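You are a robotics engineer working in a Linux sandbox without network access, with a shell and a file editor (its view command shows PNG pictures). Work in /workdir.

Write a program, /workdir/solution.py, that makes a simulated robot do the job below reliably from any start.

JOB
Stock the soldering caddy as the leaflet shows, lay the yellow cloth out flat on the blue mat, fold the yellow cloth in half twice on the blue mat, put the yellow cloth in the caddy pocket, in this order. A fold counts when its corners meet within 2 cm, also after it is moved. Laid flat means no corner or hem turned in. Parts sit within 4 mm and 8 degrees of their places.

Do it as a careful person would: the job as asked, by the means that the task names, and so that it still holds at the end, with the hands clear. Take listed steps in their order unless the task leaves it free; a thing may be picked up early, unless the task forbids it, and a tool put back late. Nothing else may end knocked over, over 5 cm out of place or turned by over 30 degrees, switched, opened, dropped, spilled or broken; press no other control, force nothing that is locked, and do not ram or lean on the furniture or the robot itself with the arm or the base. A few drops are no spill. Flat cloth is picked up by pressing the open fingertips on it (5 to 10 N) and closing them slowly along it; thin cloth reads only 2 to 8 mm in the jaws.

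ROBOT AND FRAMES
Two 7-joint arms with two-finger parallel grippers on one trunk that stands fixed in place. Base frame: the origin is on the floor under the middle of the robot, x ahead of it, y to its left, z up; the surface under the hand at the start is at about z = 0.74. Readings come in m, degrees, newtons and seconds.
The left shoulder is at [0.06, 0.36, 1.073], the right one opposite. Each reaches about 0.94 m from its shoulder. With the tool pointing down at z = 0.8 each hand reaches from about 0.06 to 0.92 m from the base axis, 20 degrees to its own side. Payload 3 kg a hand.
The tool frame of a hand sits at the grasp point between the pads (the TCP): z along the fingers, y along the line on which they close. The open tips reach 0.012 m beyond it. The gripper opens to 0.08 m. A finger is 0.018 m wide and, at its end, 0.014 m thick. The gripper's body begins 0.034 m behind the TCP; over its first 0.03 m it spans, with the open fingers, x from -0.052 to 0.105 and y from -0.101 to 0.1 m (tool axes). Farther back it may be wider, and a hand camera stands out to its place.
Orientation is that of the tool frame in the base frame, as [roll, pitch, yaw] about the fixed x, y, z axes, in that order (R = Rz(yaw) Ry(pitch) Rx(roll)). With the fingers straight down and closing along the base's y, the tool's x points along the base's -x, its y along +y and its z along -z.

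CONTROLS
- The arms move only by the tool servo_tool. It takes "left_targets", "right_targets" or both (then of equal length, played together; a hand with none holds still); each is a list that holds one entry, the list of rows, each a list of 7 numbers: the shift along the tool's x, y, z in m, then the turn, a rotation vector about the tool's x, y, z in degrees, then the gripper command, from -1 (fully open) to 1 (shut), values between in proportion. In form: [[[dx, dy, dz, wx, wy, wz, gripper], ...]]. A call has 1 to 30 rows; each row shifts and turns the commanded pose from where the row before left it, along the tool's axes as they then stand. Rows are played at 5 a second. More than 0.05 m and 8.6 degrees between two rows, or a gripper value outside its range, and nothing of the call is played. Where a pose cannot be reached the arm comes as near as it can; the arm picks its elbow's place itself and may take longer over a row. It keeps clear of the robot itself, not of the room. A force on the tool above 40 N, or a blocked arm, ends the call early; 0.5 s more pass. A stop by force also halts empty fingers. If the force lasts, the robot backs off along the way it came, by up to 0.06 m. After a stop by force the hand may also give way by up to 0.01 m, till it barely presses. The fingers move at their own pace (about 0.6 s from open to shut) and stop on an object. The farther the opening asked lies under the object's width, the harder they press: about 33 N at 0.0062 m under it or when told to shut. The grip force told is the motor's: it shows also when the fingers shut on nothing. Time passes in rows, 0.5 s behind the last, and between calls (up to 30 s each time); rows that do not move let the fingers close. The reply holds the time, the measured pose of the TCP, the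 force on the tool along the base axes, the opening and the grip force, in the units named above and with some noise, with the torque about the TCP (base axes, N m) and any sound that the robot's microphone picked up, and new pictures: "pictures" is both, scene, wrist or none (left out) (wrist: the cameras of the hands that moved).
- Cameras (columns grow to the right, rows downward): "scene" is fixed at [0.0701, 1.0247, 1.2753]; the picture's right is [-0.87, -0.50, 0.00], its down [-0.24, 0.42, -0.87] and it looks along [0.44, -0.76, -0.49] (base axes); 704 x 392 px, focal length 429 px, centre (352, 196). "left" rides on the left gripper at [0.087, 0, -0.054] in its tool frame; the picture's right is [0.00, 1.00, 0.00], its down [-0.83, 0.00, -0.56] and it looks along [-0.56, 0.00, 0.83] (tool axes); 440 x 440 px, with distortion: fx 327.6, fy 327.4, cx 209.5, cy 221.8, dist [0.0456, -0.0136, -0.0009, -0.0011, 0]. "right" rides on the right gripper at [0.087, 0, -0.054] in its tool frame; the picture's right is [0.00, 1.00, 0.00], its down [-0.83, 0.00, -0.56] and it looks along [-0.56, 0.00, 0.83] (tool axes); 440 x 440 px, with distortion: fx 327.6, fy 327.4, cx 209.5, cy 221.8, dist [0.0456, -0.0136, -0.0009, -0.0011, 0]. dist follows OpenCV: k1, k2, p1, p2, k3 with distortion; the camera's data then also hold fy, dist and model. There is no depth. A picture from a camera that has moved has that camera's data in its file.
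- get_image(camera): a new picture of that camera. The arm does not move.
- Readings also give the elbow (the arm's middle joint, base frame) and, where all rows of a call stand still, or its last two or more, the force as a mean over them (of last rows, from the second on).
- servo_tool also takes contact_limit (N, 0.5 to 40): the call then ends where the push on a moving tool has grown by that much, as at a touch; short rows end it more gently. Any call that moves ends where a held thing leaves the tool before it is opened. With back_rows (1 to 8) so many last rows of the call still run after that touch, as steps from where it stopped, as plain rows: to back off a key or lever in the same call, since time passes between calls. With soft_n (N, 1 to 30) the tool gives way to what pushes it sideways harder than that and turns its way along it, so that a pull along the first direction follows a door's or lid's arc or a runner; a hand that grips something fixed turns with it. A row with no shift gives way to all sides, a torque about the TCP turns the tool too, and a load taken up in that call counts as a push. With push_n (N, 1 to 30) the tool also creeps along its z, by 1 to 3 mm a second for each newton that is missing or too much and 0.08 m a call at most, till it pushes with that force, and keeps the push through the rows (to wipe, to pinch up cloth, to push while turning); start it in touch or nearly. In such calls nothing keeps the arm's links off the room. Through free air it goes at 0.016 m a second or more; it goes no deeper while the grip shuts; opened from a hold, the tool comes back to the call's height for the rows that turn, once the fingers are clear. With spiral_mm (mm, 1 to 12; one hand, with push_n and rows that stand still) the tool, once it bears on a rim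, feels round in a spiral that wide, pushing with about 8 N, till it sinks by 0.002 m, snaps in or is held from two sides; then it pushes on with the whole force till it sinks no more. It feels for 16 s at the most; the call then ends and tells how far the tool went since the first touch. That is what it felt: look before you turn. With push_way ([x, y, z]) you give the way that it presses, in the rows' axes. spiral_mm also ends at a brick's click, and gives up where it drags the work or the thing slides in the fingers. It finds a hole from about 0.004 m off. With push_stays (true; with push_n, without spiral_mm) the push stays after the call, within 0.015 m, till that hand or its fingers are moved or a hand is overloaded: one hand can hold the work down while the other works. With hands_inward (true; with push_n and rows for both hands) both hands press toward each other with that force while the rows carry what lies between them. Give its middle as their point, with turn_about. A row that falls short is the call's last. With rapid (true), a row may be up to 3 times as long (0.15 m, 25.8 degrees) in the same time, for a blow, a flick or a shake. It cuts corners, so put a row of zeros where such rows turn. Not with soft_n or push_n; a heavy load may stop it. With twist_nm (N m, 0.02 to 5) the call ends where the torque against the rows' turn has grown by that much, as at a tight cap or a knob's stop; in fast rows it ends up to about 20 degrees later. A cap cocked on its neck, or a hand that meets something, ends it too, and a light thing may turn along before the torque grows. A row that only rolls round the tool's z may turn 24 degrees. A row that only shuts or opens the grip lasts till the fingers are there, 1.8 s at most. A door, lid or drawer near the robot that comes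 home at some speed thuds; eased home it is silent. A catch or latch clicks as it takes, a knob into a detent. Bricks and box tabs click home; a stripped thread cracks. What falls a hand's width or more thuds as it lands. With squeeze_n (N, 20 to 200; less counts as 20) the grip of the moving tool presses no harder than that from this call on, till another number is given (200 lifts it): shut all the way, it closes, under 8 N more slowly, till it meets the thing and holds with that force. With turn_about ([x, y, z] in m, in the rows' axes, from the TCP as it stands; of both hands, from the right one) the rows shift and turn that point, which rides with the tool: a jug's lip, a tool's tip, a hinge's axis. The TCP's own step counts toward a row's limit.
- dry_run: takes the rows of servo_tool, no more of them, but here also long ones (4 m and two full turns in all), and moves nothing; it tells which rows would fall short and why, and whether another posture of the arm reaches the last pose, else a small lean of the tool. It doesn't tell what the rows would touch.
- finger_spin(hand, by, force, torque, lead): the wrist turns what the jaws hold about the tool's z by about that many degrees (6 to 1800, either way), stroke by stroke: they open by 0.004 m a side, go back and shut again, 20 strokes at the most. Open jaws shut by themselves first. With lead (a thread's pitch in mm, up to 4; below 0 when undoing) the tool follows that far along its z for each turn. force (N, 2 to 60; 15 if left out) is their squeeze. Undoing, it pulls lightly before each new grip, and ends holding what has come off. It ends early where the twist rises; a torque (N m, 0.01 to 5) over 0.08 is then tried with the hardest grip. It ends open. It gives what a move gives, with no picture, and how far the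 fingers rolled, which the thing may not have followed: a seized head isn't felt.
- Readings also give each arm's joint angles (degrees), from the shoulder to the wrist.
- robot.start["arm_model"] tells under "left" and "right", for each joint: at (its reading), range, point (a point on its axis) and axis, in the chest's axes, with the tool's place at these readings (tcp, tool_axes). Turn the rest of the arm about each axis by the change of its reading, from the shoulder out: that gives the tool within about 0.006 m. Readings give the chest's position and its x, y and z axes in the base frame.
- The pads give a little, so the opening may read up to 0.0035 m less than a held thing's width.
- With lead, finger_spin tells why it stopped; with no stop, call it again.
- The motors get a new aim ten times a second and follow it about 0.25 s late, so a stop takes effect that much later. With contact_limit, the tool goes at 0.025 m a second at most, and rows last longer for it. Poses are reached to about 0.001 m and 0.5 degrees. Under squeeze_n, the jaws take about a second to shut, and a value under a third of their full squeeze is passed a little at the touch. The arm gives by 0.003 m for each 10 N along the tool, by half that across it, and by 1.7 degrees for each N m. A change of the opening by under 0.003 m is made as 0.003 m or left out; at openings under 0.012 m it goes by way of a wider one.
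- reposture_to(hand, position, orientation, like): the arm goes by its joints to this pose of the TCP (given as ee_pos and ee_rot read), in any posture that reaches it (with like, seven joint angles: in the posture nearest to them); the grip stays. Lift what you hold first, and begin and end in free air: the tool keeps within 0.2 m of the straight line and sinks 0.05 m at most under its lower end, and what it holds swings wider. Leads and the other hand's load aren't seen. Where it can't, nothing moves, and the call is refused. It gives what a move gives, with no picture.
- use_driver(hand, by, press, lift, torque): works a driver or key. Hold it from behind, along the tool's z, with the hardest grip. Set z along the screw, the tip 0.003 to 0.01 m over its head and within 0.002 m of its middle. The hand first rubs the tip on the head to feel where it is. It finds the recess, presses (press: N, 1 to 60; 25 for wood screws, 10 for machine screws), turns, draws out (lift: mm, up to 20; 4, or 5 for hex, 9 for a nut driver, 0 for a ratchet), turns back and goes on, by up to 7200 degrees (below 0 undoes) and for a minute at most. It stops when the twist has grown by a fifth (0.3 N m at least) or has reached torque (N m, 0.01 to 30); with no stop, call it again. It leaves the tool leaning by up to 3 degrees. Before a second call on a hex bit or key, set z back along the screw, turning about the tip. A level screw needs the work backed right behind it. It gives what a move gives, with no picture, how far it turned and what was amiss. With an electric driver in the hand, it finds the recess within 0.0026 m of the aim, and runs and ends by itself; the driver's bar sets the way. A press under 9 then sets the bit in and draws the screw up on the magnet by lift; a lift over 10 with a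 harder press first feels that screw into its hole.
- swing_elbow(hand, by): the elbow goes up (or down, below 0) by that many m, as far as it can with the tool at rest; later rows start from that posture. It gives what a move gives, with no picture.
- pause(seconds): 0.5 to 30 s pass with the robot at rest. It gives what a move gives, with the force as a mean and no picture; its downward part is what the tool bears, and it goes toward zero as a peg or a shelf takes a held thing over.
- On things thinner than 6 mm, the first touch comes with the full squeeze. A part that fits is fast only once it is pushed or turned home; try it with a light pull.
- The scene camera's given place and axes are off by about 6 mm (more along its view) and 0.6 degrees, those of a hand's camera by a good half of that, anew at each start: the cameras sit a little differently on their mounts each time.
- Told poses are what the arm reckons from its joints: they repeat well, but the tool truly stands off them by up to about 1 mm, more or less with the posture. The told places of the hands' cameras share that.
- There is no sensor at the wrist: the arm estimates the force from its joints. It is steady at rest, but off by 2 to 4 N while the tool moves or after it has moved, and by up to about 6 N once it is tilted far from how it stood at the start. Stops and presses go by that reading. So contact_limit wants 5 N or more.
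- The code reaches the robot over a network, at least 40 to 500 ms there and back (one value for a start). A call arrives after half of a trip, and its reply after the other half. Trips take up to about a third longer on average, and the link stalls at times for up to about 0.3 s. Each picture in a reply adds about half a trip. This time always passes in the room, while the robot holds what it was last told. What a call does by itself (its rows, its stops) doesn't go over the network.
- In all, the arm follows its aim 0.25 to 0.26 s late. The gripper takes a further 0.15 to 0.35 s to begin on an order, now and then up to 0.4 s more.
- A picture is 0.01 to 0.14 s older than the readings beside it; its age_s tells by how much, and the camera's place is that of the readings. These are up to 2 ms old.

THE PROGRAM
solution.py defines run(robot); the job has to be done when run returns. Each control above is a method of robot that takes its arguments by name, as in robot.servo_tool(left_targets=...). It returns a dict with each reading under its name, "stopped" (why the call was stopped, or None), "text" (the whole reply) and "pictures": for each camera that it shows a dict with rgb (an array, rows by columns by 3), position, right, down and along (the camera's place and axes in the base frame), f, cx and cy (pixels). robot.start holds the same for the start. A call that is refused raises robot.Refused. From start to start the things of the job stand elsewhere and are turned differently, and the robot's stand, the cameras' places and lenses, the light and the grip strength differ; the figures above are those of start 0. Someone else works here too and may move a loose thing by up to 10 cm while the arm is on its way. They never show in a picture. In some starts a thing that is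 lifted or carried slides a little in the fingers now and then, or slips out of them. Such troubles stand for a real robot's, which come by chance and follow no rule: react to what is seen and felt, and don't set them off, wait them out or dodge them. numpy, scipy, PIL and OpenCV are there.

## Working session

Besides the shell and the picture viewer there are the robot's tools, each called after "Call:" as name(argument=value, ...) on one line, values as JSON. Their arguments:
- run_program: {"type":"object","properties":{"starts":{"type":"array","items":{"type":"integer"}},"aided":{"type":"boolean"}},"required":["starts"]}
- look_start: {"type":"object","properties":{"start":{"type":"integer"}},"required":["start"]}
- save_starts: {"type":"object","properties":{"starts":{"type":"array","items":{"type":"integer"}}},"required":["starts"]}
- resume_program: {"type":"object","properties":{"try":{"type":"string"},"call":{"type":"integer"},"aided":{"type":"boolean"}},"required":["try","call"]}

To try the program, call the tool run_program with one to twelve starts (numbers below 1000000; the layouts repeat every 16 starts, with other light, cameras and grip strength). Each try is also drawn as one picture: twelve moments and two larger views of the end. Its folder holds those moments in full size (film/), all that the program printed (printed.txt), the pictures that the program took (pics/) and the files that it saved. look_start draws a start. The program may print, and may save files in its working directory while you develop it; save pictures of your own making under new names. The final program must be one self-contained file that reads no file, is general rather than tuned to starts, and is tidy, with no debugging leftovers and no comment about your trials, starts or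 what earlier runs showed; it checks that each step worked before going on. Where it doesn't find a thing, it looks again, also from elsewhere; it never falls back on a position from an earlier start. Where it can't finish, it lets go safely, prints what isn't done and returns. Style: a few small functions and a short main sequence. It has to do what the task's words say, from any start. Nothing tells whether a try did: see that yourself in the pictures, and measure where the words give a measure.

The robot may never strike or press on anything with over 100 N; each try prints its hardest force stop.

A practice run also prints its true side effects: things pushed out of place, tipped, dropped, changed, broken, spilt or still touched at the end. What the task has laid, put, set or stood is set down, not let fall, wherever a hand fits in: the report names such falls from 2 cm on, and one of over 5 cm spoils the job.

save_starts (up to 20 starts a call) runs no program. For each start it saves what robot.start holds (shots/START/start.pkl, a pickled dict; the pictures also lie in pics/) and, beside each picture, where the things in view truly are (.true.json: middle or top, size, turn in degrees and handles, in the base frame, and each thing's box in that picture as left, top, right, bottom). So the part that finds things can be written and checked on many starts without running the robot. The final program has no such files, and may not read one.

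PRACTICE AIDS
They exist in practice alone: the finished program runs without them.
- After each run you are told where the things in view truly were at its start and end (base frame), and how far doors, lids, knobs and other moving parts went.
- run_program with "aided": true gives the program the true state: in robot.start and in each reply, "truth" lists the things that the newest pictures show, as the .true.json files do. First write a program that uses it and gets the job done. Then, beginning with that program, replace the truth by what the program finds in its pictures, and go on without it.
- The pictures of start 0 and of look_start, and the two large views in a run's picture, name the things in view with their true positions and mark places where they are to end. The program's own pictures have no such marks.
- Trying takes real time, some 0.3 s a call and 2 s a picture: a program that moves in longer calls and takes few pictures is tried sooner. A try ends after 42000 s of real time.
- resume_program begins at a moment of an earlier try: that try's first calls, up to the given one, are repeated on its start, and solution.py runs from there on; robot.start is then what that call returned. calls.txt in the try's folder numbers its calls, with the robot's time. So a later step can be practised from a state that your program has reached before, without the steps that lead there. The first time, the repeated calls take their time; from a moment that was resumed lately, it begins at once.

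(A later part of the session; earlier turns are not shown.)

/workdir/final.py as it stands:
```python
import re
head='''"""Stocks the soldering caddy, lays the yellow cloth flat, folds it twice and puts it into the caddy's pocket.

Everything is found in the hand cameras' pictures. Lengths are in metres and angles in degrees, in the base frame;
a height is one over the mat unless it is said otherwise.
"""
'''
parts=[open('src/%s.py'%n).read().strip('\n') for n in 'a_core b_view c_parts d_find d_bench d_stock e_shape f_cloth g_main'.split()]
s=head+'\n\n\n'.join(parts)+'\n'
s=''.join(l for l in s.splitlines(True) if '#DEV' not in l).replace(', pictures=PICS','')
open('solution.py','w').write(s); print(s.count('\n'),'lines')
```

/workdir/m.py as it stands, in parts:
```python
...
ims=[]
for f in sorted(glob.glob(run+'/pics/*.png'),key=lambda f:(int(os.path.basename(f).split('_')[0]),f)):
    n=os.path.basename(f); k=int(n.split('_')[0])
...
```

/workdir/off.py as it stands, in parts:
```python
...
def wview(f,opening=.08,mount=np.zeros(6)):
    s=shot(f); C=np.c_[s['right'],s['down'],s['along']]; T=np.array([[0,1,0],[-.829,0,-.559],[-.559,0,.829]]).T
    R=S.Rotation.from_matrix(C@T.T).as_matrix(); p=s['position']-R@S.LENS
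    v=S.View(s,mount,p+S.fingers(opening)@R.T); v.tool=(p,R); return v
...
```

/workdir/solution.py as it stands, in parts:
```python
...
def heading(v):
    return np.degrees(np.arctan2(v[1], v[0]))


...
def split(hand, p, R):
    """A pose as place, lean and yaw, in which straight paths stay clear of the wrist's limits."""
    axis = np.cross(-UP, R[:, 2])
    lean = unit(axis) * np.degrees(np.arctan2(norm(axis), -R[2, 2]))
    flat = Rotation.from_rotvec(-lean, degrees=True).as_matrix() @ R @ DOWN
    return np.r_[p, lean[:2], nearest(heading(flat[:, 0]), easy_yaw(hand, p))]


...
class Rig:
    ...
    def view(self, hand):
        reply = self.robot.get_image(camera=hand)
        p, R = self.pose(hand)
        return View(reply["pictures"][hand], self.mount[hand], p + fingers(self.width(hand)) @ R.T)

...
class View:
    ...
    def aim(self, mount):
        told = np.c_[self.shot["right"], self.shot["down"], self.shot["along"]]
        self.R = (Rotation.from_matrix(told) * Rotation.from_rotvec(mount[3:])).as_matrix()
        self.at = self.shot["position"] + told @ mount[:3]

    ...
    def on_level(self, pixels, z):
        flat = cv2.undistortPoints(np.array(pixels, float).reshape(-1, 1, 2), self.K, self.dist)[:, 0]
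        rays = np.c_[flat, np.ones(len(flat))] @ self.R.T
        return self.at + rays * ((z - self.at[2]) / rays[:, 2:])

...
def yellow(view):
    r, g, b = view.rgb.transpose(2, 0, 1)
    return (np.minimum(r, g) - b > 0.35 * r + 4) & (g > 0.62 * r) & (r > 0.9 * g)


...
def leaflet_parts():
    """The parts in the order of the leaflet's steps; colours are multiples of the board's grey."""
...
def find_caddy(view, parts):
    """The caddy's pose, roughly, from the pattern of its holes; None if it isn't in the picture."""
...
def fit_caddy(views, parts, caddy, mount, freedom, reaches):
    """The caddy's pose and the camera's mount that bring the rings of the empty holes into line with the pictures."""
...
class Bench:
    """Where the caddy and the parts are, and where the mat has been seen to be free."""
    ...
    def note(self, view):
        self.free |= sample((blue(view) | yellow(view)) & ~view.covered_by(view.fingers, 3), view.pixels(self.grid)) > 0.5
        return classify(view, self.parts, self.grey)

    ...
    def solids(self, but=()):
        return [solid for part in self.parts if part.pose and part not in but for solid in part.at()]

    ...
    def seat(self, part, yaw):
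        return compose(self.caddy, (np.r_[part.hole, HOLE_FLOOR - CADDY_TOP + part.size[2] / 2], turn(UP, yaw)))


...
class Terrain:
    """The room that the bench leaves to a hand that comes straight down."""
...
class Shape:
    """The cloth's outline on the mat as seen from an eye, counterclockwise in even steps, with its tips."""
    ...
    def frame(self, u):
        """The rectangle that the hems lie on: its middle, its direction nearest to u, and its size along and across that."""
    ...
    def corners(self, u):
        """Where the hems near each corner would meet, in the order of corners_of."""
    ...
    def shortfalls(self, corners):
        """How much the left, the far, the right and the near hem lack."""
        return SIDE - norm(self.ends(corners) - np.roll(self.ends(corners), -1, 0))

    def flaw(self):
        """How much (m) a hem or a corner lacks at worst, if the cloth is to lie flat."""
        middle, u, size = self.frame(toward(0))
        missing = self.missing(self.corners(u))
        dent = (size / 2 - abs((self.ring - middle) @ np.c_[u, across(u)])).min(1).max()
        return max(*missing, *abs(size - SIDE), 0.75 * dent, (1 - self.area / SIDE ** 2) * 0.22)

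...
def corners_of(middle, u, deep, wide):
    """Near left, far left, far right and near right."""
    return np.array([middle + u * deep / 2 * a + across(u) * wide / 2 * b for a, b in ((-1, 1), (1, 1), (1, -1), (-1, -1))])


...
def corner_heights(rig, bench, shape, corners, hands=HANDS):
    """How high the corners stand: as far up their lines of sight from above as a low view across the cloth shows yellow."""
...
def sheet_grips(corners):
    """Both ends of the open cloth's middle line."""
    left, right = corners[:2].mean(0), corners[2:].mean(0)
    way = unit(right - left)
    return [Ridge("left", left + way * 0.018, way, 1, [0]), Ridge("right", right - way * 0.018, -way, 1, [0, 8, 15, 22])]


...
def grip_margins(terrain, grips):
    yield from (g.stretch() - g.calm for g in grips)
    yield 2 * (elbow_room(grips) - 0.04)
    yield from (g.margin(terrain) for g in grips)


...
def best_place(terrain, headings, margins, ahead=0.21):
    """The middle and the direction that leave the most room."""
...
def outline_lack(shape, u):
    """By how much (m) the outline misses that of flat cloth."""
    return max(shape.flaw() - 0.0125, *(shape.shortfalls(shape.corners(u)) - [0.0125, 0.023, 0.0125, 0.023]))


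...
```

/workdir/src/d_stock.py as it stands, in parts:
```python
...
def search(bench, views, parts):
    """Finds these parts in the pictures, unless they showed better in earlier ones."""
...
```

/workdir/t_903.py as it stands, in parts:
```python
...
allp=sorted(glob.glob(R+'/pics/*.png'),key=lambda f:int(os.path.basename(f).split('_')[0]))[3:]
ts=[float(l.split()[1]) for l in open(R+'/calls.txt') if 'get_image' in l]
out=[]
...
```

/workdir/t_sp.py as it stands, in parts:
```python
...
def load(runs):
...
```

View /workdir/v/m.png

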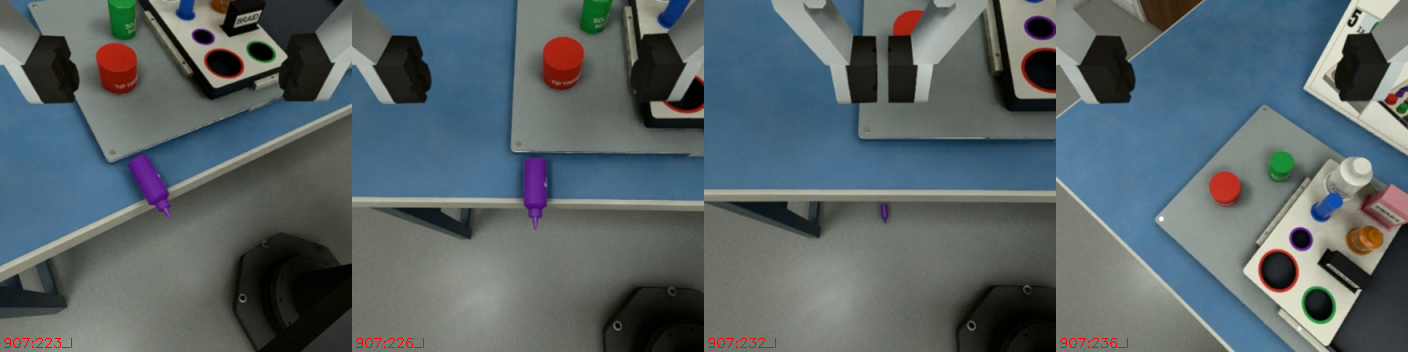

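View /workdir/runs/057_start900/film.png

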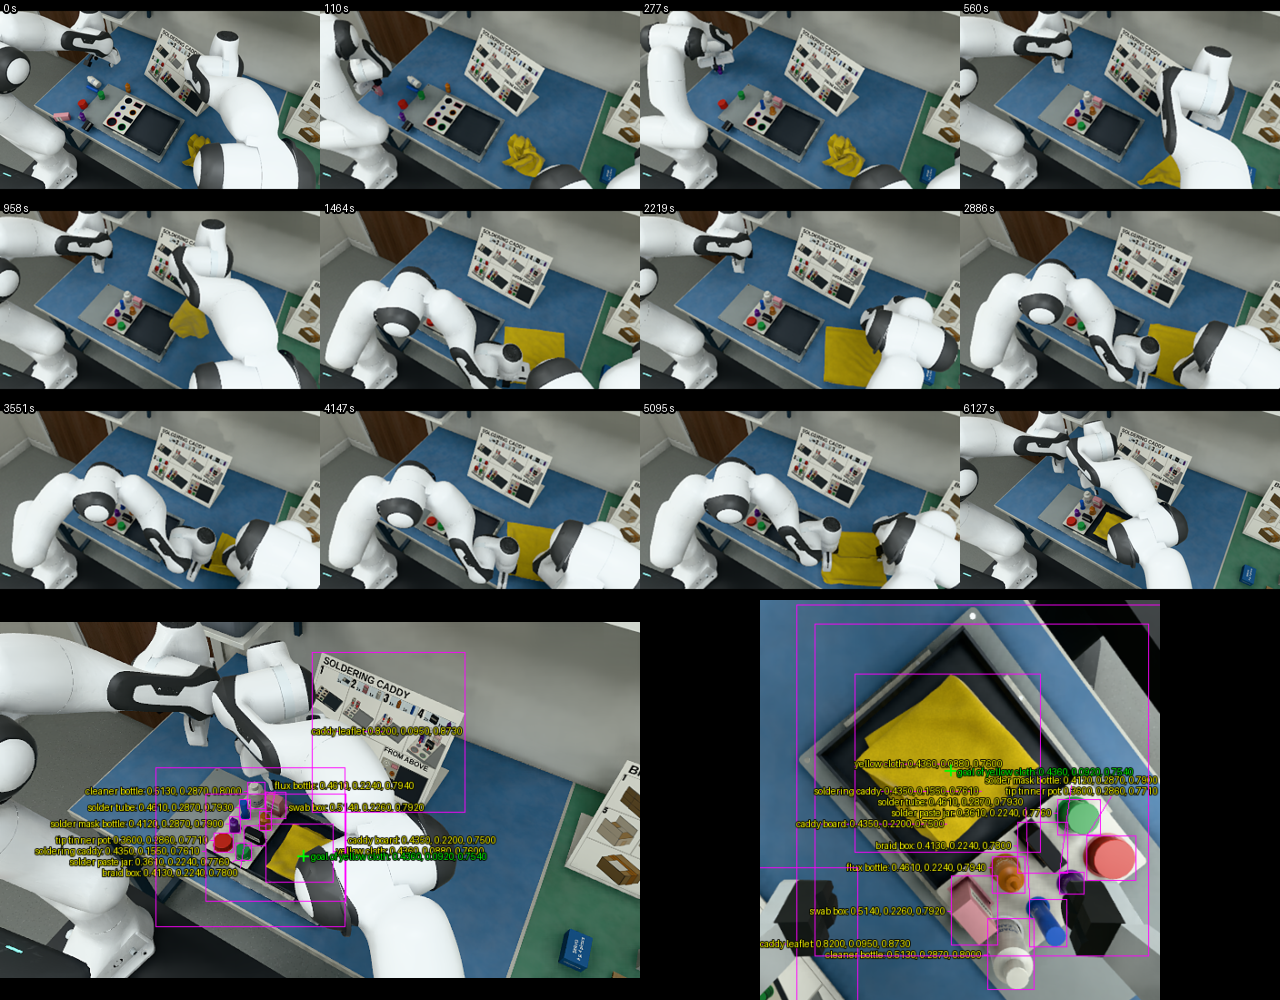

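```bash
cd /workdir; python3 final.py; cat > t_903b.py <<'EOF'
from off import *
import warnings,functools; warnings.simplefilter('ignore')
np.set_printoptions(precision=3,suppress=True,linewidth=200)
st=sys.argv[1]; R='/workdir/runs/057_start'+st
allp=sorted(glob.glob(R+'/pics/*.png'),key=lambda f:int(os.path.basename(f).split('_')[0]))[3:]
ts=[float(l.split()[1]) for l in open(R+'/calls.txt') if 'get_image' in l]
parts=S.leaflet_parts(); z=np.zeros(6); views=[wview(f) for f in allp[:7]]
caddy=S.find_caddy(views[0],parts)
caddy,ml=S.fit_caddy(views[1:],parts,caddy,z,np.r_[.01,.01,.0002,0,0,.05,S.MOUNT],(14,8,4,2,2)); views[0].aim(ml)
bench=S.Bench(caddy,parts,views[-3:]); [bench.note(v) for v in views]
rs=[f for f in allp if 'right' in f]
mr=S.fit_caddy([wview(f) for f in rs[:3]],parts,caddy,z,np.r_[0.0005, 0.0005, 0.0002, 0, 0, 0.002, S.MOUNT],(14,8,4,2,2))[1]
M={'left':ml,'right':mr}
for f in allp[7:allp.index(rs[3])+1]:
    if 'left' in f and json.load(open(f[:-3]+'json'))['position'][2]>1.1 or f==rs[3]: bench.note(wview(f,.08,M['left' if 'left' in f else 'right']))
for p in parts: p.pose=bench.seat(p,90)
ter=S.Terrain(bench,bench.solids(),10)
flat=S.best_place(ter,range(0,31,5),S.flat_margins); u=flat[1]
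print(st,'corner',bench.corner,'flat',flat[0],round(S.heading(u)),'margins',np.array(list(S.grip_margins(ter,S.sheet_grips(S.corners_of(*flat,S.SIDE,S.SIDE))))),'mount',mr)
class Rg:
    def __init__(s,fs): s.fs=fs
    def travel(s,*a): pass
    def view(s,h): f=s.fs.pop(0); assert h in os.path.basename(f),f; return wview(f,.08,M[h])
first=True
for k,(f,t) in enumerate(zip(allp,ts)):
    if 'right' not in f or k<allp.index(rs[3]): continue
    h=json.load(open(f[:-3]+'json'))['position'][2]-S.MAT
    if .45<h<.48: first=True
    if .36<h<.39: print('%5d    FOLD'%t)
    if not .39<h<.45: continue
    v=wview(f,.08,mr); o,_=cv2.findContours(S.yellow(v).astype(np.uint8),cv2.RETR_EXTERNAL,cv2.CHAIN_APPROX_NONE)
    s=S.Shape(v.on_level(max(o,key=cv2.contourArea)[:,0],S.MAT+.002)[:,:2],v.at); c=s.corners(u)
    try: hs=S.corner_heights(Rg(allp[k+1:k+3]),bench,s,c)*1000
    except Exception as e: hs=np.full(4,np.nan)
    lack=S.outline_lack(s,u); m=np.array(list(S.grip_margins(ter,S.sheet_grips(c))))
    lee=18*np.interp(t,[4000,7500],[0,1])**2; ok=max(lack*1000,*(hs-S.LIPS*1000))<lee
    print('%5d'%t,os.path.basename(f)[:4],'*' if first else ' ','a%.3f f%2.0f lack%3.0f'%(s.area/S.SIDE**2,1000*s.flaw(),1000*lack),'short',(s.shortfalls(c)*1000).round().astype(int),'h',hs.round(1),'off',((c.mean(0)-flat[0])*1000).round().astype(int),'ang %.0f'%(S.heading(s.frame(u)[1])-S.heading(u)),'m',(m*1000).round().astype(int),'FLAT' if ok else '','BADPLACE' if m.min()<-.004 else ''); first=False
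EOF
python3 t_903b.py 903 > /tmp/a.txt & python3 t_903b.py 904 > /tmp/b.txt; wait; cp final_v1.py solution.py; cat /tmp/a.txt | cut -c1-170
```

```text
1989 lines
903 corner [ 0.3   -0.081] flat [ 0.515 -0.281] 10 margins [0.181 0.017 0.285 0.05  0.017] mount [-0.     0.001 -0.007 -0.007  0.002 -0.001]
  640 346_ * a0.854 f35 lack 66 short [78 18  7 11] h [17.5  4.   0.  19. ] off [ 52 -63] ang 40 m [256 111  18  61  29]  
  691 367_   a0.860 f34 lack 64 short [77 24  9 11] h [nan nan nan nan] off [ 51 -62] ang 40 m [254 111  22  63  29]  
  881 435_ * a0.928 f16 lack  4 short [ 7 20 16 18] h [ 8.5 11.   6.  20.5] off [ 65 -49] ang 24 m [251 106  64  66  49]  
  988 465_   a0.936 f16 lack  4 short [ 4 12  0 22] h [nan nan nan nan] off [ 63 -50] ang 23 m [248 100  88  69  49]  
 1042 486_ * a0.984 f 9 lack -3 short [9 8 2 7] h [15.  0.  0.  5.] off [ 73 -51] ang 24 m [252 113  91  65  47]  
 1112 508_   a0.995 f 4 lack -8 short [5 6 2 1] h [7.5 0.  0.  5. ] off [ 72 -51] ang 24 m [250 113  91  67  45]  
 1173 528_   a0.981 f 5 lack -8 short [4 7 3 5] h [10.5  0.   0.   5. ] off [ 71 -50] ang 24 m [250 112  89  67  47]  
 1238 551_   a0.985 f 4 lack -8 short [2 7 3 4] h [13.5  0.   0.   5. ] off [ 71 -50] ang 24 m [249 112  89  67  47]  
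 1308 579_ * a0.981 f 6 lack -6 short [3 3 6 6] h [ 7.5  0.   4.  22.5] off [ 88 -60] ang 26 m [266 134  81  51  23]  
 1365 599_   a0.987 f 4 lack -7 short [6 1 2 3] h [5.5 0.  0.  8.5] off [ 86 -61] ang 26 m [266 132  85  51  27]  
 1416 621_   a0.863 f59 lack 92 short [ -9   0   2 115] h [nan nan nan nan] off [ 96 -63] ang 26 m [281 133  73  36  29]  
 1474 643_ * a0.887 f25 lack 50 short [ 3 73 11  0] h [13.  14.   0.5  6. ] off [ 74 -57] ang 29 m [269 115  30  48  35]  
 1559 671_   a0.895 f27 lack 39 short [19 62 10 -2] h [nan nan nan nan] off [ 68 -58] ang 30 m [264 114  29  53  33]  
 1609 692_ * a0.891 f26 lack 43 short [17 66 24 -3] h [9.5 5.5 0.5 7. ] off [ 69 -57] ang 30 m [264 115  30  53  33]  
 1668 710_   a0.900 f25 lack 38 short [17 61 25 -4] h [nan nan nan nan] off [ 67 -57] ang 30 m [262 115  30  55  31]  
 1781 749_ * a0.986 f10 lack -3 short [ 8  9  0 10] h [17.5 10.5  9.   4. ] off [15 21] ang -0 m [177  26 279  30  26]  
 1876 778_   a0.994 f14 lack  1 short [13  9 -1  9] h [4.5 9.  0.  2.5] off [16 20] ang 1 m [175  31 285  30  31]  
 1944 808_ * a0.982 f18 lack 12 short [ 6  8 25 13] h [0.  4.  9.  2.5] off [ 2 10] ang 3 m [173  24 284  40  24]  
 1981 825_   a0.983 f14 lack  8 short [ 5  9 21 14] h [nan nan nan nan] off [ 2 10] ang 3 m [173  23 284  40  23]  
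 2176 897_ * a0.928 f17 lack 16 short [29 -8 18 12] h [ 0.  11.  12.5 11. ] off [16 -4] ang -1 m [195  33 286  54  13]  
 2260 926_   a0.942 f16 lack 15 short [27 -8 15  6] h [nan nan nan nan] off [19 -6] ang -2 m [198  35 295  54   9]  
 2313 947_ * a0.969 f13 lack  6 short [10  4 19  5] h [5.  2.5 9.5 3. ] off [ 68 -70] ang 29 m [264 120  60  53  27]  
 2367 967_   a0.976 f11 lack  6 short [ 9  3 19  6] h [nan nan nan nan] off [ 68 -71] ang 29 m [264 122  61  53  27]  
 2471 1004 * a0.965 f18 lack 22 short [34  3 10 25] h [ 4.5  6.5  0.  14.5] off [ 62 -48] ang 30 m [244 112  64  73  37]  
 2554 1031   a0.966 f15 lack 18 short [30  8  2 15] h [nan nan nan nan] off [ 63 -48] ang 28 m [244 110  73  73  41]  
 2607 1051 * a0.973 f11 lack  2 short [ 8  3 15 12] h [10.5  2.   0.  11. ] off [10  9] ang 3 m [176  37 289  40  29]  
 2672 1073   a0.969 f11 lack 12 short [12  3 24  7] h [nan nan nan nan] off [11  8] ang 4 m [176  42 292  40  27]  
 2727 1094 * a0.977 f10 lack -3 short [9 2 7 7] h [5.5 0.  0.  9. ] off [ 1 13] ang 4 m [167  31 287  36  31]  
 2788 1117   a0.972 f13 lack  1 short [13  5  6 14] h [6.5 0.  0.5 0. ] off [-4 14] ang 5 m [162  28 285  36  28]  
 2840 1135   a0.974 f14 lack  4 short [17  5  3 16] h [nan nan nan nan] off [-10  17] ang 4 m [158  19 279  34  19]  
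 2980 1188 * a0.968 f15 lack  4 short [10 14  5 27] h [ 9.  11.   0.5 12.5] off [ 59 -42] ang 31 m [237 111  62  79  36]  
 3066 1214   a0.987 f19 lack  7 short [12  3  1 16] h [nan nan nan nan] off [ 55 -41] ang 30 m [232 107  70  84  42]  
 3121 1235 * a0.984 f15 lack  3 short [15  9  3 10] h [5. 8. 0. 8.] off [ 4 -7] ang -2 m [191  18 287  58   9]  
 3201 1260   a0.985 f10 lack  6 short [18  2 12  2] h [nan nan nan nan] off [ 7 -4] ang -1 m [189  19 291  52  11]  
 3253 1281 * a0.978 f16 lack  4 short [17  7  5 14] h [10.   6.   1.  11.5] off [-4 22] ang 7 m [154  31 290  28  31]  
 3314 1302   a0.988 f17 lack  5 short [11  7  4 18] h [nan nan nan nan] off [-6 20] ang 7 m [153  30 289  28  30]  
 3368 1323 * a0.975 f18 lack  8 short [20 10 16  5] h [9.5 4.5 0.  8.5] off [20  8] ang -2 m [189  32 286  42  25]  
 3441 1347   a0.985 f18 lack  9 short [15 10 22  2] h [nan nan nan nan] off [18  8] ang -2 m [187  30 287  42  25]  
 3497 1367 * a0.985 f17 lack  5 short [11  7  9 12] h [13.5  0.   0.   9. ] off [14 15] ang -2 m [181  22 285  36  22]  
 3557 1389   a0.978 f16 lack  4 short [14  4  6 17] h [nan nan nan nan] off [ 7 19] ang -0 m [172  19 285  32  19]  
 3604 1410 * a0.961 f16 lack 12 short [14  4 24  4] h [ 6.5  4.  12.   8.5] off [15  3] ang -1 m [189  27 292  46  19]  
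 3691 1437   a0.966 f16 lack 17 short [13  3 30  5] h [nan nan nan nan] off [15  2] ang -1 m [189  27 290  46  19]  
 3744 1457 * a0.977 f18 lack  6 short [11  0 15 16] h [12.   0.   0.5  2.5] off [ 0 16] ang 3 m [165  24 291  32  24]  
 3799 1477   a0.968 f17 lack  4 short [11  0 17 19] h [nan nan nan nan] off [-3 15] ang 4 m [163  25 287  34  25]  
 3848 1498 * a0.980 f16 lack  3 short [11  8 11  3] h [8.5 5.5 0.  7.5] off [19  0] ang -1 m [192  35 292  48  17]  
 3916 1519   a0.988 f16 lack  6 short [10  9 19  5] h [nan nan nan nan] off [18  0] ang -1 m [192  35 291  48  17]  
 3966 1540 * a0.981 f16 lack  4 short [11  2  6 13] h [7.5 0.  0.  9.5] off [ 0 17] ang 5 m [162  31 288  32  31]  
 4033 1562   a0.987 f17 lack  5 short [11  3  4 15] h [nan nan nan nan] off [-2 17] ang 5 m [160  29 288  32  29]  
 4323 1658 * a0.927 f20 lack 33 short [46  9 18 -5] h [ 8.5  0.   0.  12. ] off [3 9] ang 3 m [173  26 287  40  26]  
 4385 1678   a0.940 f18 lack 20 short [33  6 12  4] h [nan nan nan nan] off [-5 10] ang 5 m [164  27 289  38  27]  
 4437 1700 * a0.995 f16 lack  4 short [13 11  3  5] h [ 6.5  5.   1.  16. ] off [19  2] ang 0 m [190  36 289  46  19]  
 4494 1719   a1.000 f16 lack  3 short [ 9 10  0  5] h [nan nan nan nan] off [17  3] ang 0 m [189  34 288  46  21]  
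 4548 1740 * a0.986 f16 lack  4 short [11  5  4 20] h [8.  0.  0.  6.5] off [ 4 25] ang 4 m [160  28 284  26  28]  
 4598 1758   a0.977 f16 lack  4 short [15  6  6 19] h [nan nan nan nan] off [ 0 26] ang 5 m [156  28 287  24  28]  
 4649 1779 * a0.978 f15 lack  3 short [ 9 19  5 12] h [5.5 4.5 4.5 6.5] off [16 10] ang -2 m [188  23 277  42  23]  
 4720 1807 * a0.929 f16 lack 10 short [11  7 22 26] h [10.   0.   4.5  6.5] off [7 7] ang -6 m [192  -2 271  50  -2]  
 4769 1826   a0.924 f17 lack  9 short [13  6 22 26] h [nan nan nan nan] off [4 7] ang -5 m [187   0 274  48   0]  
 4824 1847 * a0.994 f15 lack  3 short [13  9  2  6] h [9.  4.5 1.5 2.5] off [18  5] ang 0 m [187  34 290  44  23]  
 4887 1869   a0.996 f15 lack  2 short [12 10  1  9] h [0.  5.  1.5 3.5] off [17  6] ang 1 m [186  35 289  44  23]  
 4956 1897 * a0.982 f17 lack  4 short [12  2  6 21] h [8.5 0.  0.  0. ] off [-4 10] ang 3 m [167  19 286  40  19]  
 5001 1917   a0.976 f17 lack  4 short [13  3  6 21] h [nan nan nan nan] off [-8 12] ang 4 m [162  19 288  38  19]  
 5128 1965 * a0.979 f13 lack  1 short [ 9 16  6 12] h [7.5 4.  0.  0. ] off [  9 -10] ang -1 m [197  24 281  62   9]  
 5186 1982   a0.981 f13 lack  0 short [ 7 18  5 14] h [3.  3.5 0.  0. ] off [  8 -10] ang -1 m [197  24 280  62   9] FLAT 
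 5249 2006 * a0.940 f14 lack 27 short [40 15  8  7] h [2.5 3.5 0.  0. ] off [ 7 -9] ang -2 m [196  20 282  60   9]  
 5321 2032 * a0.961 f12 lack  6 short [15  5  8 29] h [8.5 8.5 0.  8. ] off [14  6] ang -1 m [186  30 278  46  27]  
 5378 2051   a0.974 f11 lack  2 short [14 17 10 15] h [2.5 9.5 0.  7. ] off [11 10] ang 1 m [180  30 283  40  29] FLAT 
 5436 2075 * a0.945 f13 lack 24 short [36  5 12 15] h [8. 0. 0. 9.] off [12 12] ang 1 m [177  30 290  36  30]  
 5491 2092   a0.955 f11 lack 18 short [30  3 13 15] h [nan nan nan nan] off [11 13] ang 0 m [175  29 293  36  29]  
 5544 2113 * a0.982 f 8 lack -4 short [9 9 7 5] h [ 7.5  6.   0.  10.5] off [12 -4] ang -3 m [196  20 283  56  13] FLAT 
 5610 2138 * a0.948 f13 lack 27 short [40  5 13 -2] h [10.5  7.   0.  13. ] off [12 -2] ang -4 m [194  16 290  52  13]  
 5676 2157   a0.965 f10 lack 15 short [28  5  4  1] h [nan nan nan nan] off [ 6 -4] ang -4 m [193   8 290  54   8]  
 5729 2179 * a0.997 f 9 lack -0 short [12 -1  3  6] h [0.  0.  0.  6.5] off [10  5] ang 2 m [180  33 289  44  25] FLAT 
 5791 2205 * a0.959 f12 lack 33 short [46 -2  4 -1] h [0.  0.  0.  6.5] off [10  8] ang 2 m [177  32 293  40  25]  
 5863 2233 * a1.007 f 8 lack -4 short [ 6  6  3 -2] h [9.5 6.  0.  6.5] off [19  1] ang -0 m [192  34 289  48  17] FLAT 
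 5936 2258 * a0.955 f10 lack 31 short [43 -1 10 -5] h [9.5 6.  0.  7. ] off [19  5] ang -1 m [189  31 294  42  21]  
 6004 2287 * a0.999 f10 lack -2 short [ 3  0  7 12] h [8.  0.  1.5 7.5] off [9 8] ang 3 m [177  33 289  40  27] FLAT 
 6064 2313 * a0.959 f12 lack 23 short [36 -3  8  8] h [8.  0.  4.  8.5] off [ 8 11] ang 3 m [174  31 292  38  29]  
 6129 2340 * a1.005 f 9 lack -3 short [ 9  4  3 -2] h [8.  6.5 0.  7. ] off [19  2] ang -0 m [191  34 289  48  19] FLAT 
 6188 2367 * a0.962 f10 lack 31 short [43  1  3 -4] h [8.5 6.  0.  7. ] off [20  5] ang -1 m [189  33 293  44  21]  
 6261 2397 * a0.995 f 9 lack -1 short [12  0  5  5] h [0.  0.  1.5 8. ] off [9 7] ang 2 m [178  32 289  42  27] FLAT 
 6329 2424 * a0.950 f11 lack 23 short [36 -3  9  9] h [9.5 0.  3.  9. ] off [ 9 11] ang 3 m [175  31 291  38  29]  
 6401 2452 * a0.992 f 8 lack -4 short [ 6  7  7 -2] h [11.   7.   0.  12.5] off [ 82 -66] ang 22 m [268 124  92  49  31] FLAT 
 6461    FOLD
 6544    FOLD
 6865 2618 * a0.966 f 7 lack  1 short [ 3 -1 14 16] h [ 0.5  0.  10.   8. ] off [ -2 -14] ang -5 m [198   2 278  68   2] FLAT 
 6918 2641 * a0.933 f15 lack 24 short [37 -1 14  6] h [0.5 0.  9.5 8.5] off [ -2 -12] ang -7 m [197  -1 283  64  -1]  
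 6979 2667 * a0.962 f21 lack 21 short [ 5 -4 34  2] h [10.5  2.5 18.   0. ] off [13 14] ang 4 m [176  31 293  34  31]  
 7048 2695 * a0.897 f32 lack 20 short [11 35 15  8] h [ 0.   2.5 17.5 11. ] off [ 74 -88] ang 14 m [295  99  76  22  23]  
 7117 2721 * a0.990 f11 lack -2 short [ 6 19  6  5] h [14.   9.5  0.5  1. ] off [ 74 -43] ang 32 m [245 127  60  71  19] FLAT 
 7175    FOLD
 7245    FOLD
```

```bash
cd /workdir
awk '$2>5540 && $2<5612' runs/057_start903/calls.txt | awk '{printf "%s:%s:%s ", $1,$2,substr($4,1,5)}'; echo; grep -c . /tmp/b.txt; head -1 /tmp/b.txt; grep -A1 "FLAT" /tmp/b.txt | cut -c1-150
python3 - <<'EOF'
import glob,re
rows=[]
for f in sorted(glob.glob('/workdir/runs/05[1-5]_start*/log.txt')):
    L=open(f).read().splitlines()
    for i,l in enumerate(L):
        if l.startswith('pinched Ridge 1'):
            st=re.search(r'stretch \[(.*?)\]',l).group(1).split()
            p=re.findall(r'\| (\w) \[(.*?)\] F \[(.*?)\] w ([\d.e-]+)',l)
            pre=[x.strip()[:40] for x in L[max(i-4,0):i] if 'REGRIP' in x or 'STOP' in x or 'SHORT' in x or 'ENDED' in x or 'KEPT' in x]
            rows.append((float(st[1]),f[14:26],st[0],p[1][1],p[0][3],p[1][3],'FAIL' if 'FAILED' in L[i+1] else '',pre))
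print(len(rows),sum(r[6]=='FAIL' for r in rows))
for r in sorted(rows): print(*r)
EOF
```

```text
2024:5541.2:servo 2025:5542.3:servo 2026:5544.2:servo 2027:5544.6:get_i 2028:5547.3:servo 2029:5549.4:repos 2030:5552.8:servo 2031:5553.1:get_i 2032:5556.9:servo 2033:5561.5:servo 2034:5561.8:get_i 2035:5564.6:servo 2036:5567.3:servo 2037:5569.8:servo 2038:5575.6:servo 2039:5577.2:servo 2040:5579.1:servo 2041:5583.9:servo 2042:5590.4:servo 2043:5592.4:servo 2044:5593.4:servo 2045:5597.6:servo 2046:5601.8:servo 2047:5603.8:repos 2048:5604.1:get_i 2049:5606.1:servo 2050:5607.1:servo 2051:5609.7:servo 2052:5610.0:get_i 
82
904 corner [ 0.25  -0.031] flat [ 0.47  -0.241] 22 margins [0.111 0.003 0.282 0.062 0.003] mount [-0.    -0.002 -0.001 -0.005  0.002  0.002]
  838 434_   a0.988 f11 lack -2 short [10 15  0  6] h [1.  5.  4.5 9. ] off [ 13 -13] ang -2 m [131  11 279  74   3] FLAT 
  898    FOLD
--
 6332 2503 * a0.948 f20 lack  7 short [ 9 23 15 23] h [4.  6.5 0.  2. ] off [ 18 -16] ang -5 m [140  10 277  78  -1] FLAT 
 6389    FOLD
--
 6736 2665 * a0.949 f22 lack  9 short [13 21 19 12] h [12.   9.5 10.5  3. ] off [-18  12] ang 7 m [ 89   4 265  54   4] FLAT 
 6795    FOLD
108 1
0.02 051_start788 0.11 0.5106, -0.343, 0.7559 0.0031 0.0025  []
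0.02 051_start788 0.14 0.5209, -0.3608, 0.7559 0.0027 0.0029  []
0.02 053_start824 0.12 0.5121, -0.3522, 0.7559 0.003 0.0027  []
0.03 051_start781 0.24 0.5368, -0.4135, 0.7567 0.0028 0.0028  []
0.03 051_start788 0.13 0.5249, -0.3413, 0.7559 0.0029 0.0022  ['REGRIP left']
0.03 051_start788 0.15 0.5222, -0.3733, 0.7563 0.0083 0.0029  ['STOP 2260.3 stopped in row 14 (left hand']
0.03 053_start820 0.1 0.5152, -0.3349, 0.7558 0.0027 0.0027  ['STOP 573.5 stopped in row 10 (left hand)']
0.03 053_start820 0.12 0.522, -0.3479, 0.7559 0.003 0.0027  []
0.03 053_start824 0.14 0.5265, -0.3528, 0.756 0.0027 0.0027  []
0.03 054_start836 0.11 0.5206, -0.3341, 0.7561 0.0029 0.0025  []
0.03 054_start836 0.14 0.5265, -0.3487, 0.756 0.0071 0.0019  []
0.03 054_start844 0.2 0.5279, -0.415, 0.7558 0.003 0.0027  []
0.03 054_start847 0.19 0.5376, -0.3797, 0.7564 0.003 0.0018 FAIL []
0.03 054_start847 0.22 0.5364, -0.4159, 0.7564 0.003 0.0027  []
0.03 055_start851 0.2 0.5315, -0.4078, 0.7563 0.0028 0.0028  []
0.03 055_start855 0.19 0.5345, -0.3797, 0.7563 0.0023 0.0022  ['STOP 478.1 stopped in row 12 (left hand)']
0.04 051_start780 0.2 0.5331, -0.416, 0.7566 0.0027 0.0027  []
0.04 051_start783 0.2 0.5403, -0.405, 0.7561 0.0029 0.0025  []
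0.04 051_start783 0.21 0.5365, -0.4186, 0.7561 0.0027 0.0025  []
0.04 051_start792 0.11 0.5268, -0.3379, 0.7562 0.0028 0.0025  []
0.04 051_start792 0.14 0.5368, -0.3526, 0.7562 0.0028 0.0025  []
0.04 052_start803 0.19 0.5371, -0.4048, 0.7562 0.003 0.0032  ['STOP 1111.9 stopped in row 11 (right han']
0.04 052_start803 0.2 0.5377, -0.4105, 0.7564 0.0024 0.0022  ['STOP 2228.2 stopped in row 14 (right han']
0.04 052_start810 0.25 0.5305, -0.4555, 0.7564 0.0027 0.0027  []
0.04 053_start828 0.19 0.536, -0.3995, 0.7561 0.0023 0.0022  []
0.04 053_start831 0.21 0.5498, -0.3909, 0.7563 0.0026 0.002  []
0.04 053_start831 0.22 0.5494, -0.3951, 0.7564 0.0026 0.0026  ['STOP 1368.9 stopped in row 7 (right hand']
0.04 054_start837 0.21 0.556, -0.3862, 0.756 0.0029 0.0029  []
0.04 054_start839 0.19 0.5384, -0.3963, 0.7562 0.0029 0.0043  []
0.04 054_start844 0.19 0.5367, -0.3993, 0.7557 0.0029 0.0025  []
0.05 051_start780 0.2 0.5399, -0.4154, 0.7561 0.0023 0.0027  []
0.05 051_start780 0.21 0.5466, -0.4129, 0.7563 0.0029 0.0026  []
0.05 051_start781 0.23 0.5689, -0.3923, 0.7566 0.0028 0.0025  []
0.05 051_start783 0.2 0.5422, -0.4089, 0.7564 0.0027 0.0021  ['STOP 2016.9 stopped in row 13 (right han']
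0.05 051_start783 0.2 0.5509, -0.4044, 0.7559 0.0029 0.0025  ['STOP 2835.9 stopped in row 10 (right han']
0.05 052_start810 0.23 0.5443, -0.4387, 0.7564 0.0025 0.0025  []
0.05 052_start810 0.25 0.545, -0.4464, 0.7565 0.0023 0.0021  []
0.05 053_start828 0.19 0.5434, -0.4001, 0.7563 0.0029 0.0025  []
0.05 054_start835 0.21 0.5493, -0.4132, 0.7571 0.0024 0.0028  ['STOP 645.9 stopped in row 11 (left hand)']
0.05 054_start837 0.23 0.5546, -0.4044, 0.756 0.0031 0.0031  []
0.05 054_start842 0.24 0.5349, -0.4508, 0.7559 0.0024 0.0024  []
0.05 054_start842 0.24 0.5379, -0.4436, 0.7562 0.0027 0.0027  ['STOP 1101.6 stopped in row 14 (right han']
0.05 055_start853 0.21 0.5547, -0.3939, 0.7564 0.0031 0.0027  []
0.06 051_start777 0.24 0.5881, -0.4177, 0.7535 0.0022 0.0028  []
0.06 051_start783 0.19 0.5526, -0.3967, 0.7559 0.0027 0.0025  []
0.06 051_start785 0.14 0.5896, -0.2908, 0.7539 0.003 0.0022  []
0.06 051_start789 0.23 0.581, -0.4113, 0.7549 0.0029 0.0026  []
0.06 052_start801 0.15 0.5926, -0.3044, 0.754 0.0029 0.0027  ['REGRIP right', 'STOP 1459.8 stopped in row 4 (right hand', 'STOP 1462.0 stopped in row 7 (right hand']
0.06 052_start805 0.21 0.5902, -0.3905, 0.7541 0.0023 0.0035  ['STOP 2457.6 stopped in row 11 (left hand']
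0.06 052_start805 0.24 0.5682, -0.4177, 0.7564 0.0027 0.0026  ['STOP 747.9 stopped in row 11 (left hand)']
0.06 052_start806 0.24 0.566, -0.4339, 0.7559 0.003 0.0042  []
0.06 052_start807 0.21 0.5711, -0.4028, 0.7558 0.0031 0.0031  []
0.06 052_start807 0.24 0.5689, -0.4202, 0.756 0.0031 0.0024  ['STOP 762.0 stopped in row 14 (left hand)']
0.06 052_start813 0.24 0.5934, -0.4082, 0.7546 0.0024 0.0029  ['STOP 2327.2 stopped in row 8 (right hand', 'STOP 2331.7 stopped in row 12 (left hand']
0.06 052_start814 0.2 0.592, -0.3873, 0.754 0.0029 0.0029  []
0.06 053_start817 0.14 0.5886, -0.3068, 0.7539 0.0029 0.0029  []
0.06 053_start818 0.13 0.5829, -0.2567, 0.7544 0.0025 0.0024  ['STOP 366.4 stopped in row 14 (left hand)']
0.06 053_start821 0.24 0.564, -0.409, 0.7564 0.0027 0.0027  []
0.06 055_start857 0.24 0.5827, -0.4113, 0.7547 0.0023 0.0023  []
0.06 055_start857 0.24 0.5909, -0.4087, 0.7537 0.0031 0.0026  ['STOP 1249.5 stopped in row 7 (right hand']
0.06 055_start861 0.24 0.5743, -0.4122, 0.7553 0.003 0.011  ['REGRIP right']
0.06 055_start862 0.22 0.5893, -0.4012, 0.7549 0.0022 0.0022  ['STOP 318.9 stopped in row 8 (left hand):', 'STOP 322.5 stopped in row 10 (left hand)']
0.07 051_start777 0.23 0.5977, -0.4053, 0.7537 0.0028 0.0028  []
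0.07 051_start783 0.25 0.5967, -0.4361, 0.7536 0.0027 0.0023  []
0.07 051_start786 0.17 0.5942, -0.262, 0.7551 0.0024 0.0025  ['STOP 1779.9 stopped in row 14 (left hand']
0.07 051_start789 0.2 0.5834, -0.3953, 0.7552 0.0029 0.0023  ['STOP 2515.6 stopped in row 14 (left hand']
0.07 051_start790 0.25 0.5668, -0.4451, 0.756 0.0027 0.0027  []
0.07 052_start801 0.15 0.5914, -0.2952, 0.7537 0.0023 0.0022  ['STOP 1967.7 stopped in row 7 (right hand']
0.07 052_start805 0.23 0.5864, -0.4047, 0.7557 0.0024 0.0022  ["SHORT 1227.2 {'left': [0.002, 0.002, -0.", 'STOP 1235.0 stopped in row 13 (left hand']
0.07 052_start805 0.24 0.5776, -0.4076, 0.7562 0.0027 0.0027  ['STOP 1635.8 stopped in row 14 (left hand']
0.07 052_start806 0.25 0.5577, -0.4469, 0.7562 0.0024 0.0022  []
0.07 052_start809 0.22 0.5948, -0.3995, 0.7539 0.0023 0.0026  []
0.07 052_start811 0.23 0.5987, -0.373, 0.7542 0.0029 0.0029  []
0.07 052_start813 0.24 0.5943, -0.4122, 0.754 0.0025 0.0025  ['STOP 1792.2 stopped in row 11 (left hand']
0.07 052_start814 0.24 0.5845, -0.4136, 0.7548 0.0029 0.0026  []
0.07 053_start818 0.17 0.5964, -0.2713, 0.754 0.0024 0.0025  []
0.07 053_start821 0.24 0.5878, -0.3968, 0.7558 0.0022 0.0026  ['STOP 1188.4 stopped in row 13 (left hand']
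0.07 053_start822 0.26 0.5649, -0.4568, 0.7556 0.0042 0.0027  []
0.07 053_start822 0.27 0.5678, -0.4616, 0.7557 0.0036 0.0024  []
0.07 053_start825 0.24 0.5876, -0.4043, 0.7542 0.0029 0.0029  []
0.07 054_start843 0.23 0.5973, -0.372, 0.7543 0.0026 0.0029  ['REGRIP right', 'STOP 661.8 stopped in row 14 (right hand']
0.07 054_start846 0.22 0.5955, -0.3884, 0.754 0.0024 0.0027  []
0.07 054_start846 0.23 0.5968, -0.3996, 0.7541 0.0027 0.003  ["SHORT 1149.7 {'left': [0.002, 0.002, 0.0"]
0.07 055_start849 0.13 0.5712, -0.298, 0.7565 0.0031 0.0027  ['STOP 569.7 stopped in row 9 (right hand)']
0.07 055_start862 0.23 0.5767, -0.4087, 0.756 0.0029 0.0026  []
0.08 051_start779 0.21 0.6149, -0.3538, 0.7543 0.0031 0.0031  []
0.08 051_start785 0.13 0.6014, -0.2953, 0.754 0.003 0.003  []
0.08 051_start785 0.14 0.6033, -0.292, 0.7537 0.0022 0.0022  []
0.08 051_start786 0.17 0.599, -0.2584, 0.7542 0.0038 0.0031  []
0.08 051_start786 0.19 0.5982, -0.2708, 0.7545 0.0025 0.0028  ["SHORT 883.2 {'left': [-0.001, 0.003, 0.0", 'STOP 891.8 stopped in row 14 (left hand)']
0.08 052_start801 0.14 0.6002, -0.2843, 0.7539 0.0027 0.0023  []
0.08 052_start802 0.14 0.5967, -0.2437, 0.7539 0.0041 0.0029  ["SHORT 1812.4 {'left': [0.001, 0.003, -0."]
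0.08 053_start816 0.22 0.6094, -0.3813, 0.7538 0.0027 0.003  []
0.08 053_start816 0.23 0.6052, -0.3856, 0.7537 0.0027 0.003  []
0.08 053_start827 0.21 0.6141, -0.3513, 0.7538 0.0031 0.0031  []
0.08 055_start859 0.19 0.6106, -0.3261, 0.7534 0.0029 0.0026  []
0.09 052_start802 0.19 0.6103, -0.262, 0.7546 0.0029 0.0024  ['STOP 626.0 stopped in row 12 (left hand)']
0.09 054_start833 0.22 0.6212, -0.3896, 0.7551 0.0022 0.0023  ['STOP 503.9 stopped in row 14 (right hand']
0.09 054_start843 0.23 0.6182, -0.3668, 0.7538 0.0029 0.0029  []
0.1 051_start784 0.21 0.6287, -0.3787, 0.754 0.0029 0.0026  []
0.1 052_start802 0.18 0.6224, -0.2622, 0.7539 0.0029 0.0029  ['STOP 2752.4 stopped in row 10 (left hand']
0.11 051_start784 0.25 0.6382, -0.389, 0.754 0.0029 0.0029  []
0.11 055_start857 0.23 0.6405, -0.387, 0.7537 0.0026 0.0026  []
0.13 051_start779 0.22 0.6606, -0.3776, 0.7543 0.0029 0.0031  []
0.14 051_start779 0.23 0.6736, -0.385, 0.7545 0.0023 0.0026  []
0.14 055_start854 0.32 0.6553, -0.509, 0.7537 0.0029 0.0029  []
0.15 052_start814 0.29 0.678, -0.4435, 0.7539 0.0029 0.0026  []
0.16 053_start827 0.25 0.6911, -0.3883, 0.7542 0.0027 0.0024  ['STOP 1619.5 stopped in row 14 (left hand']
```

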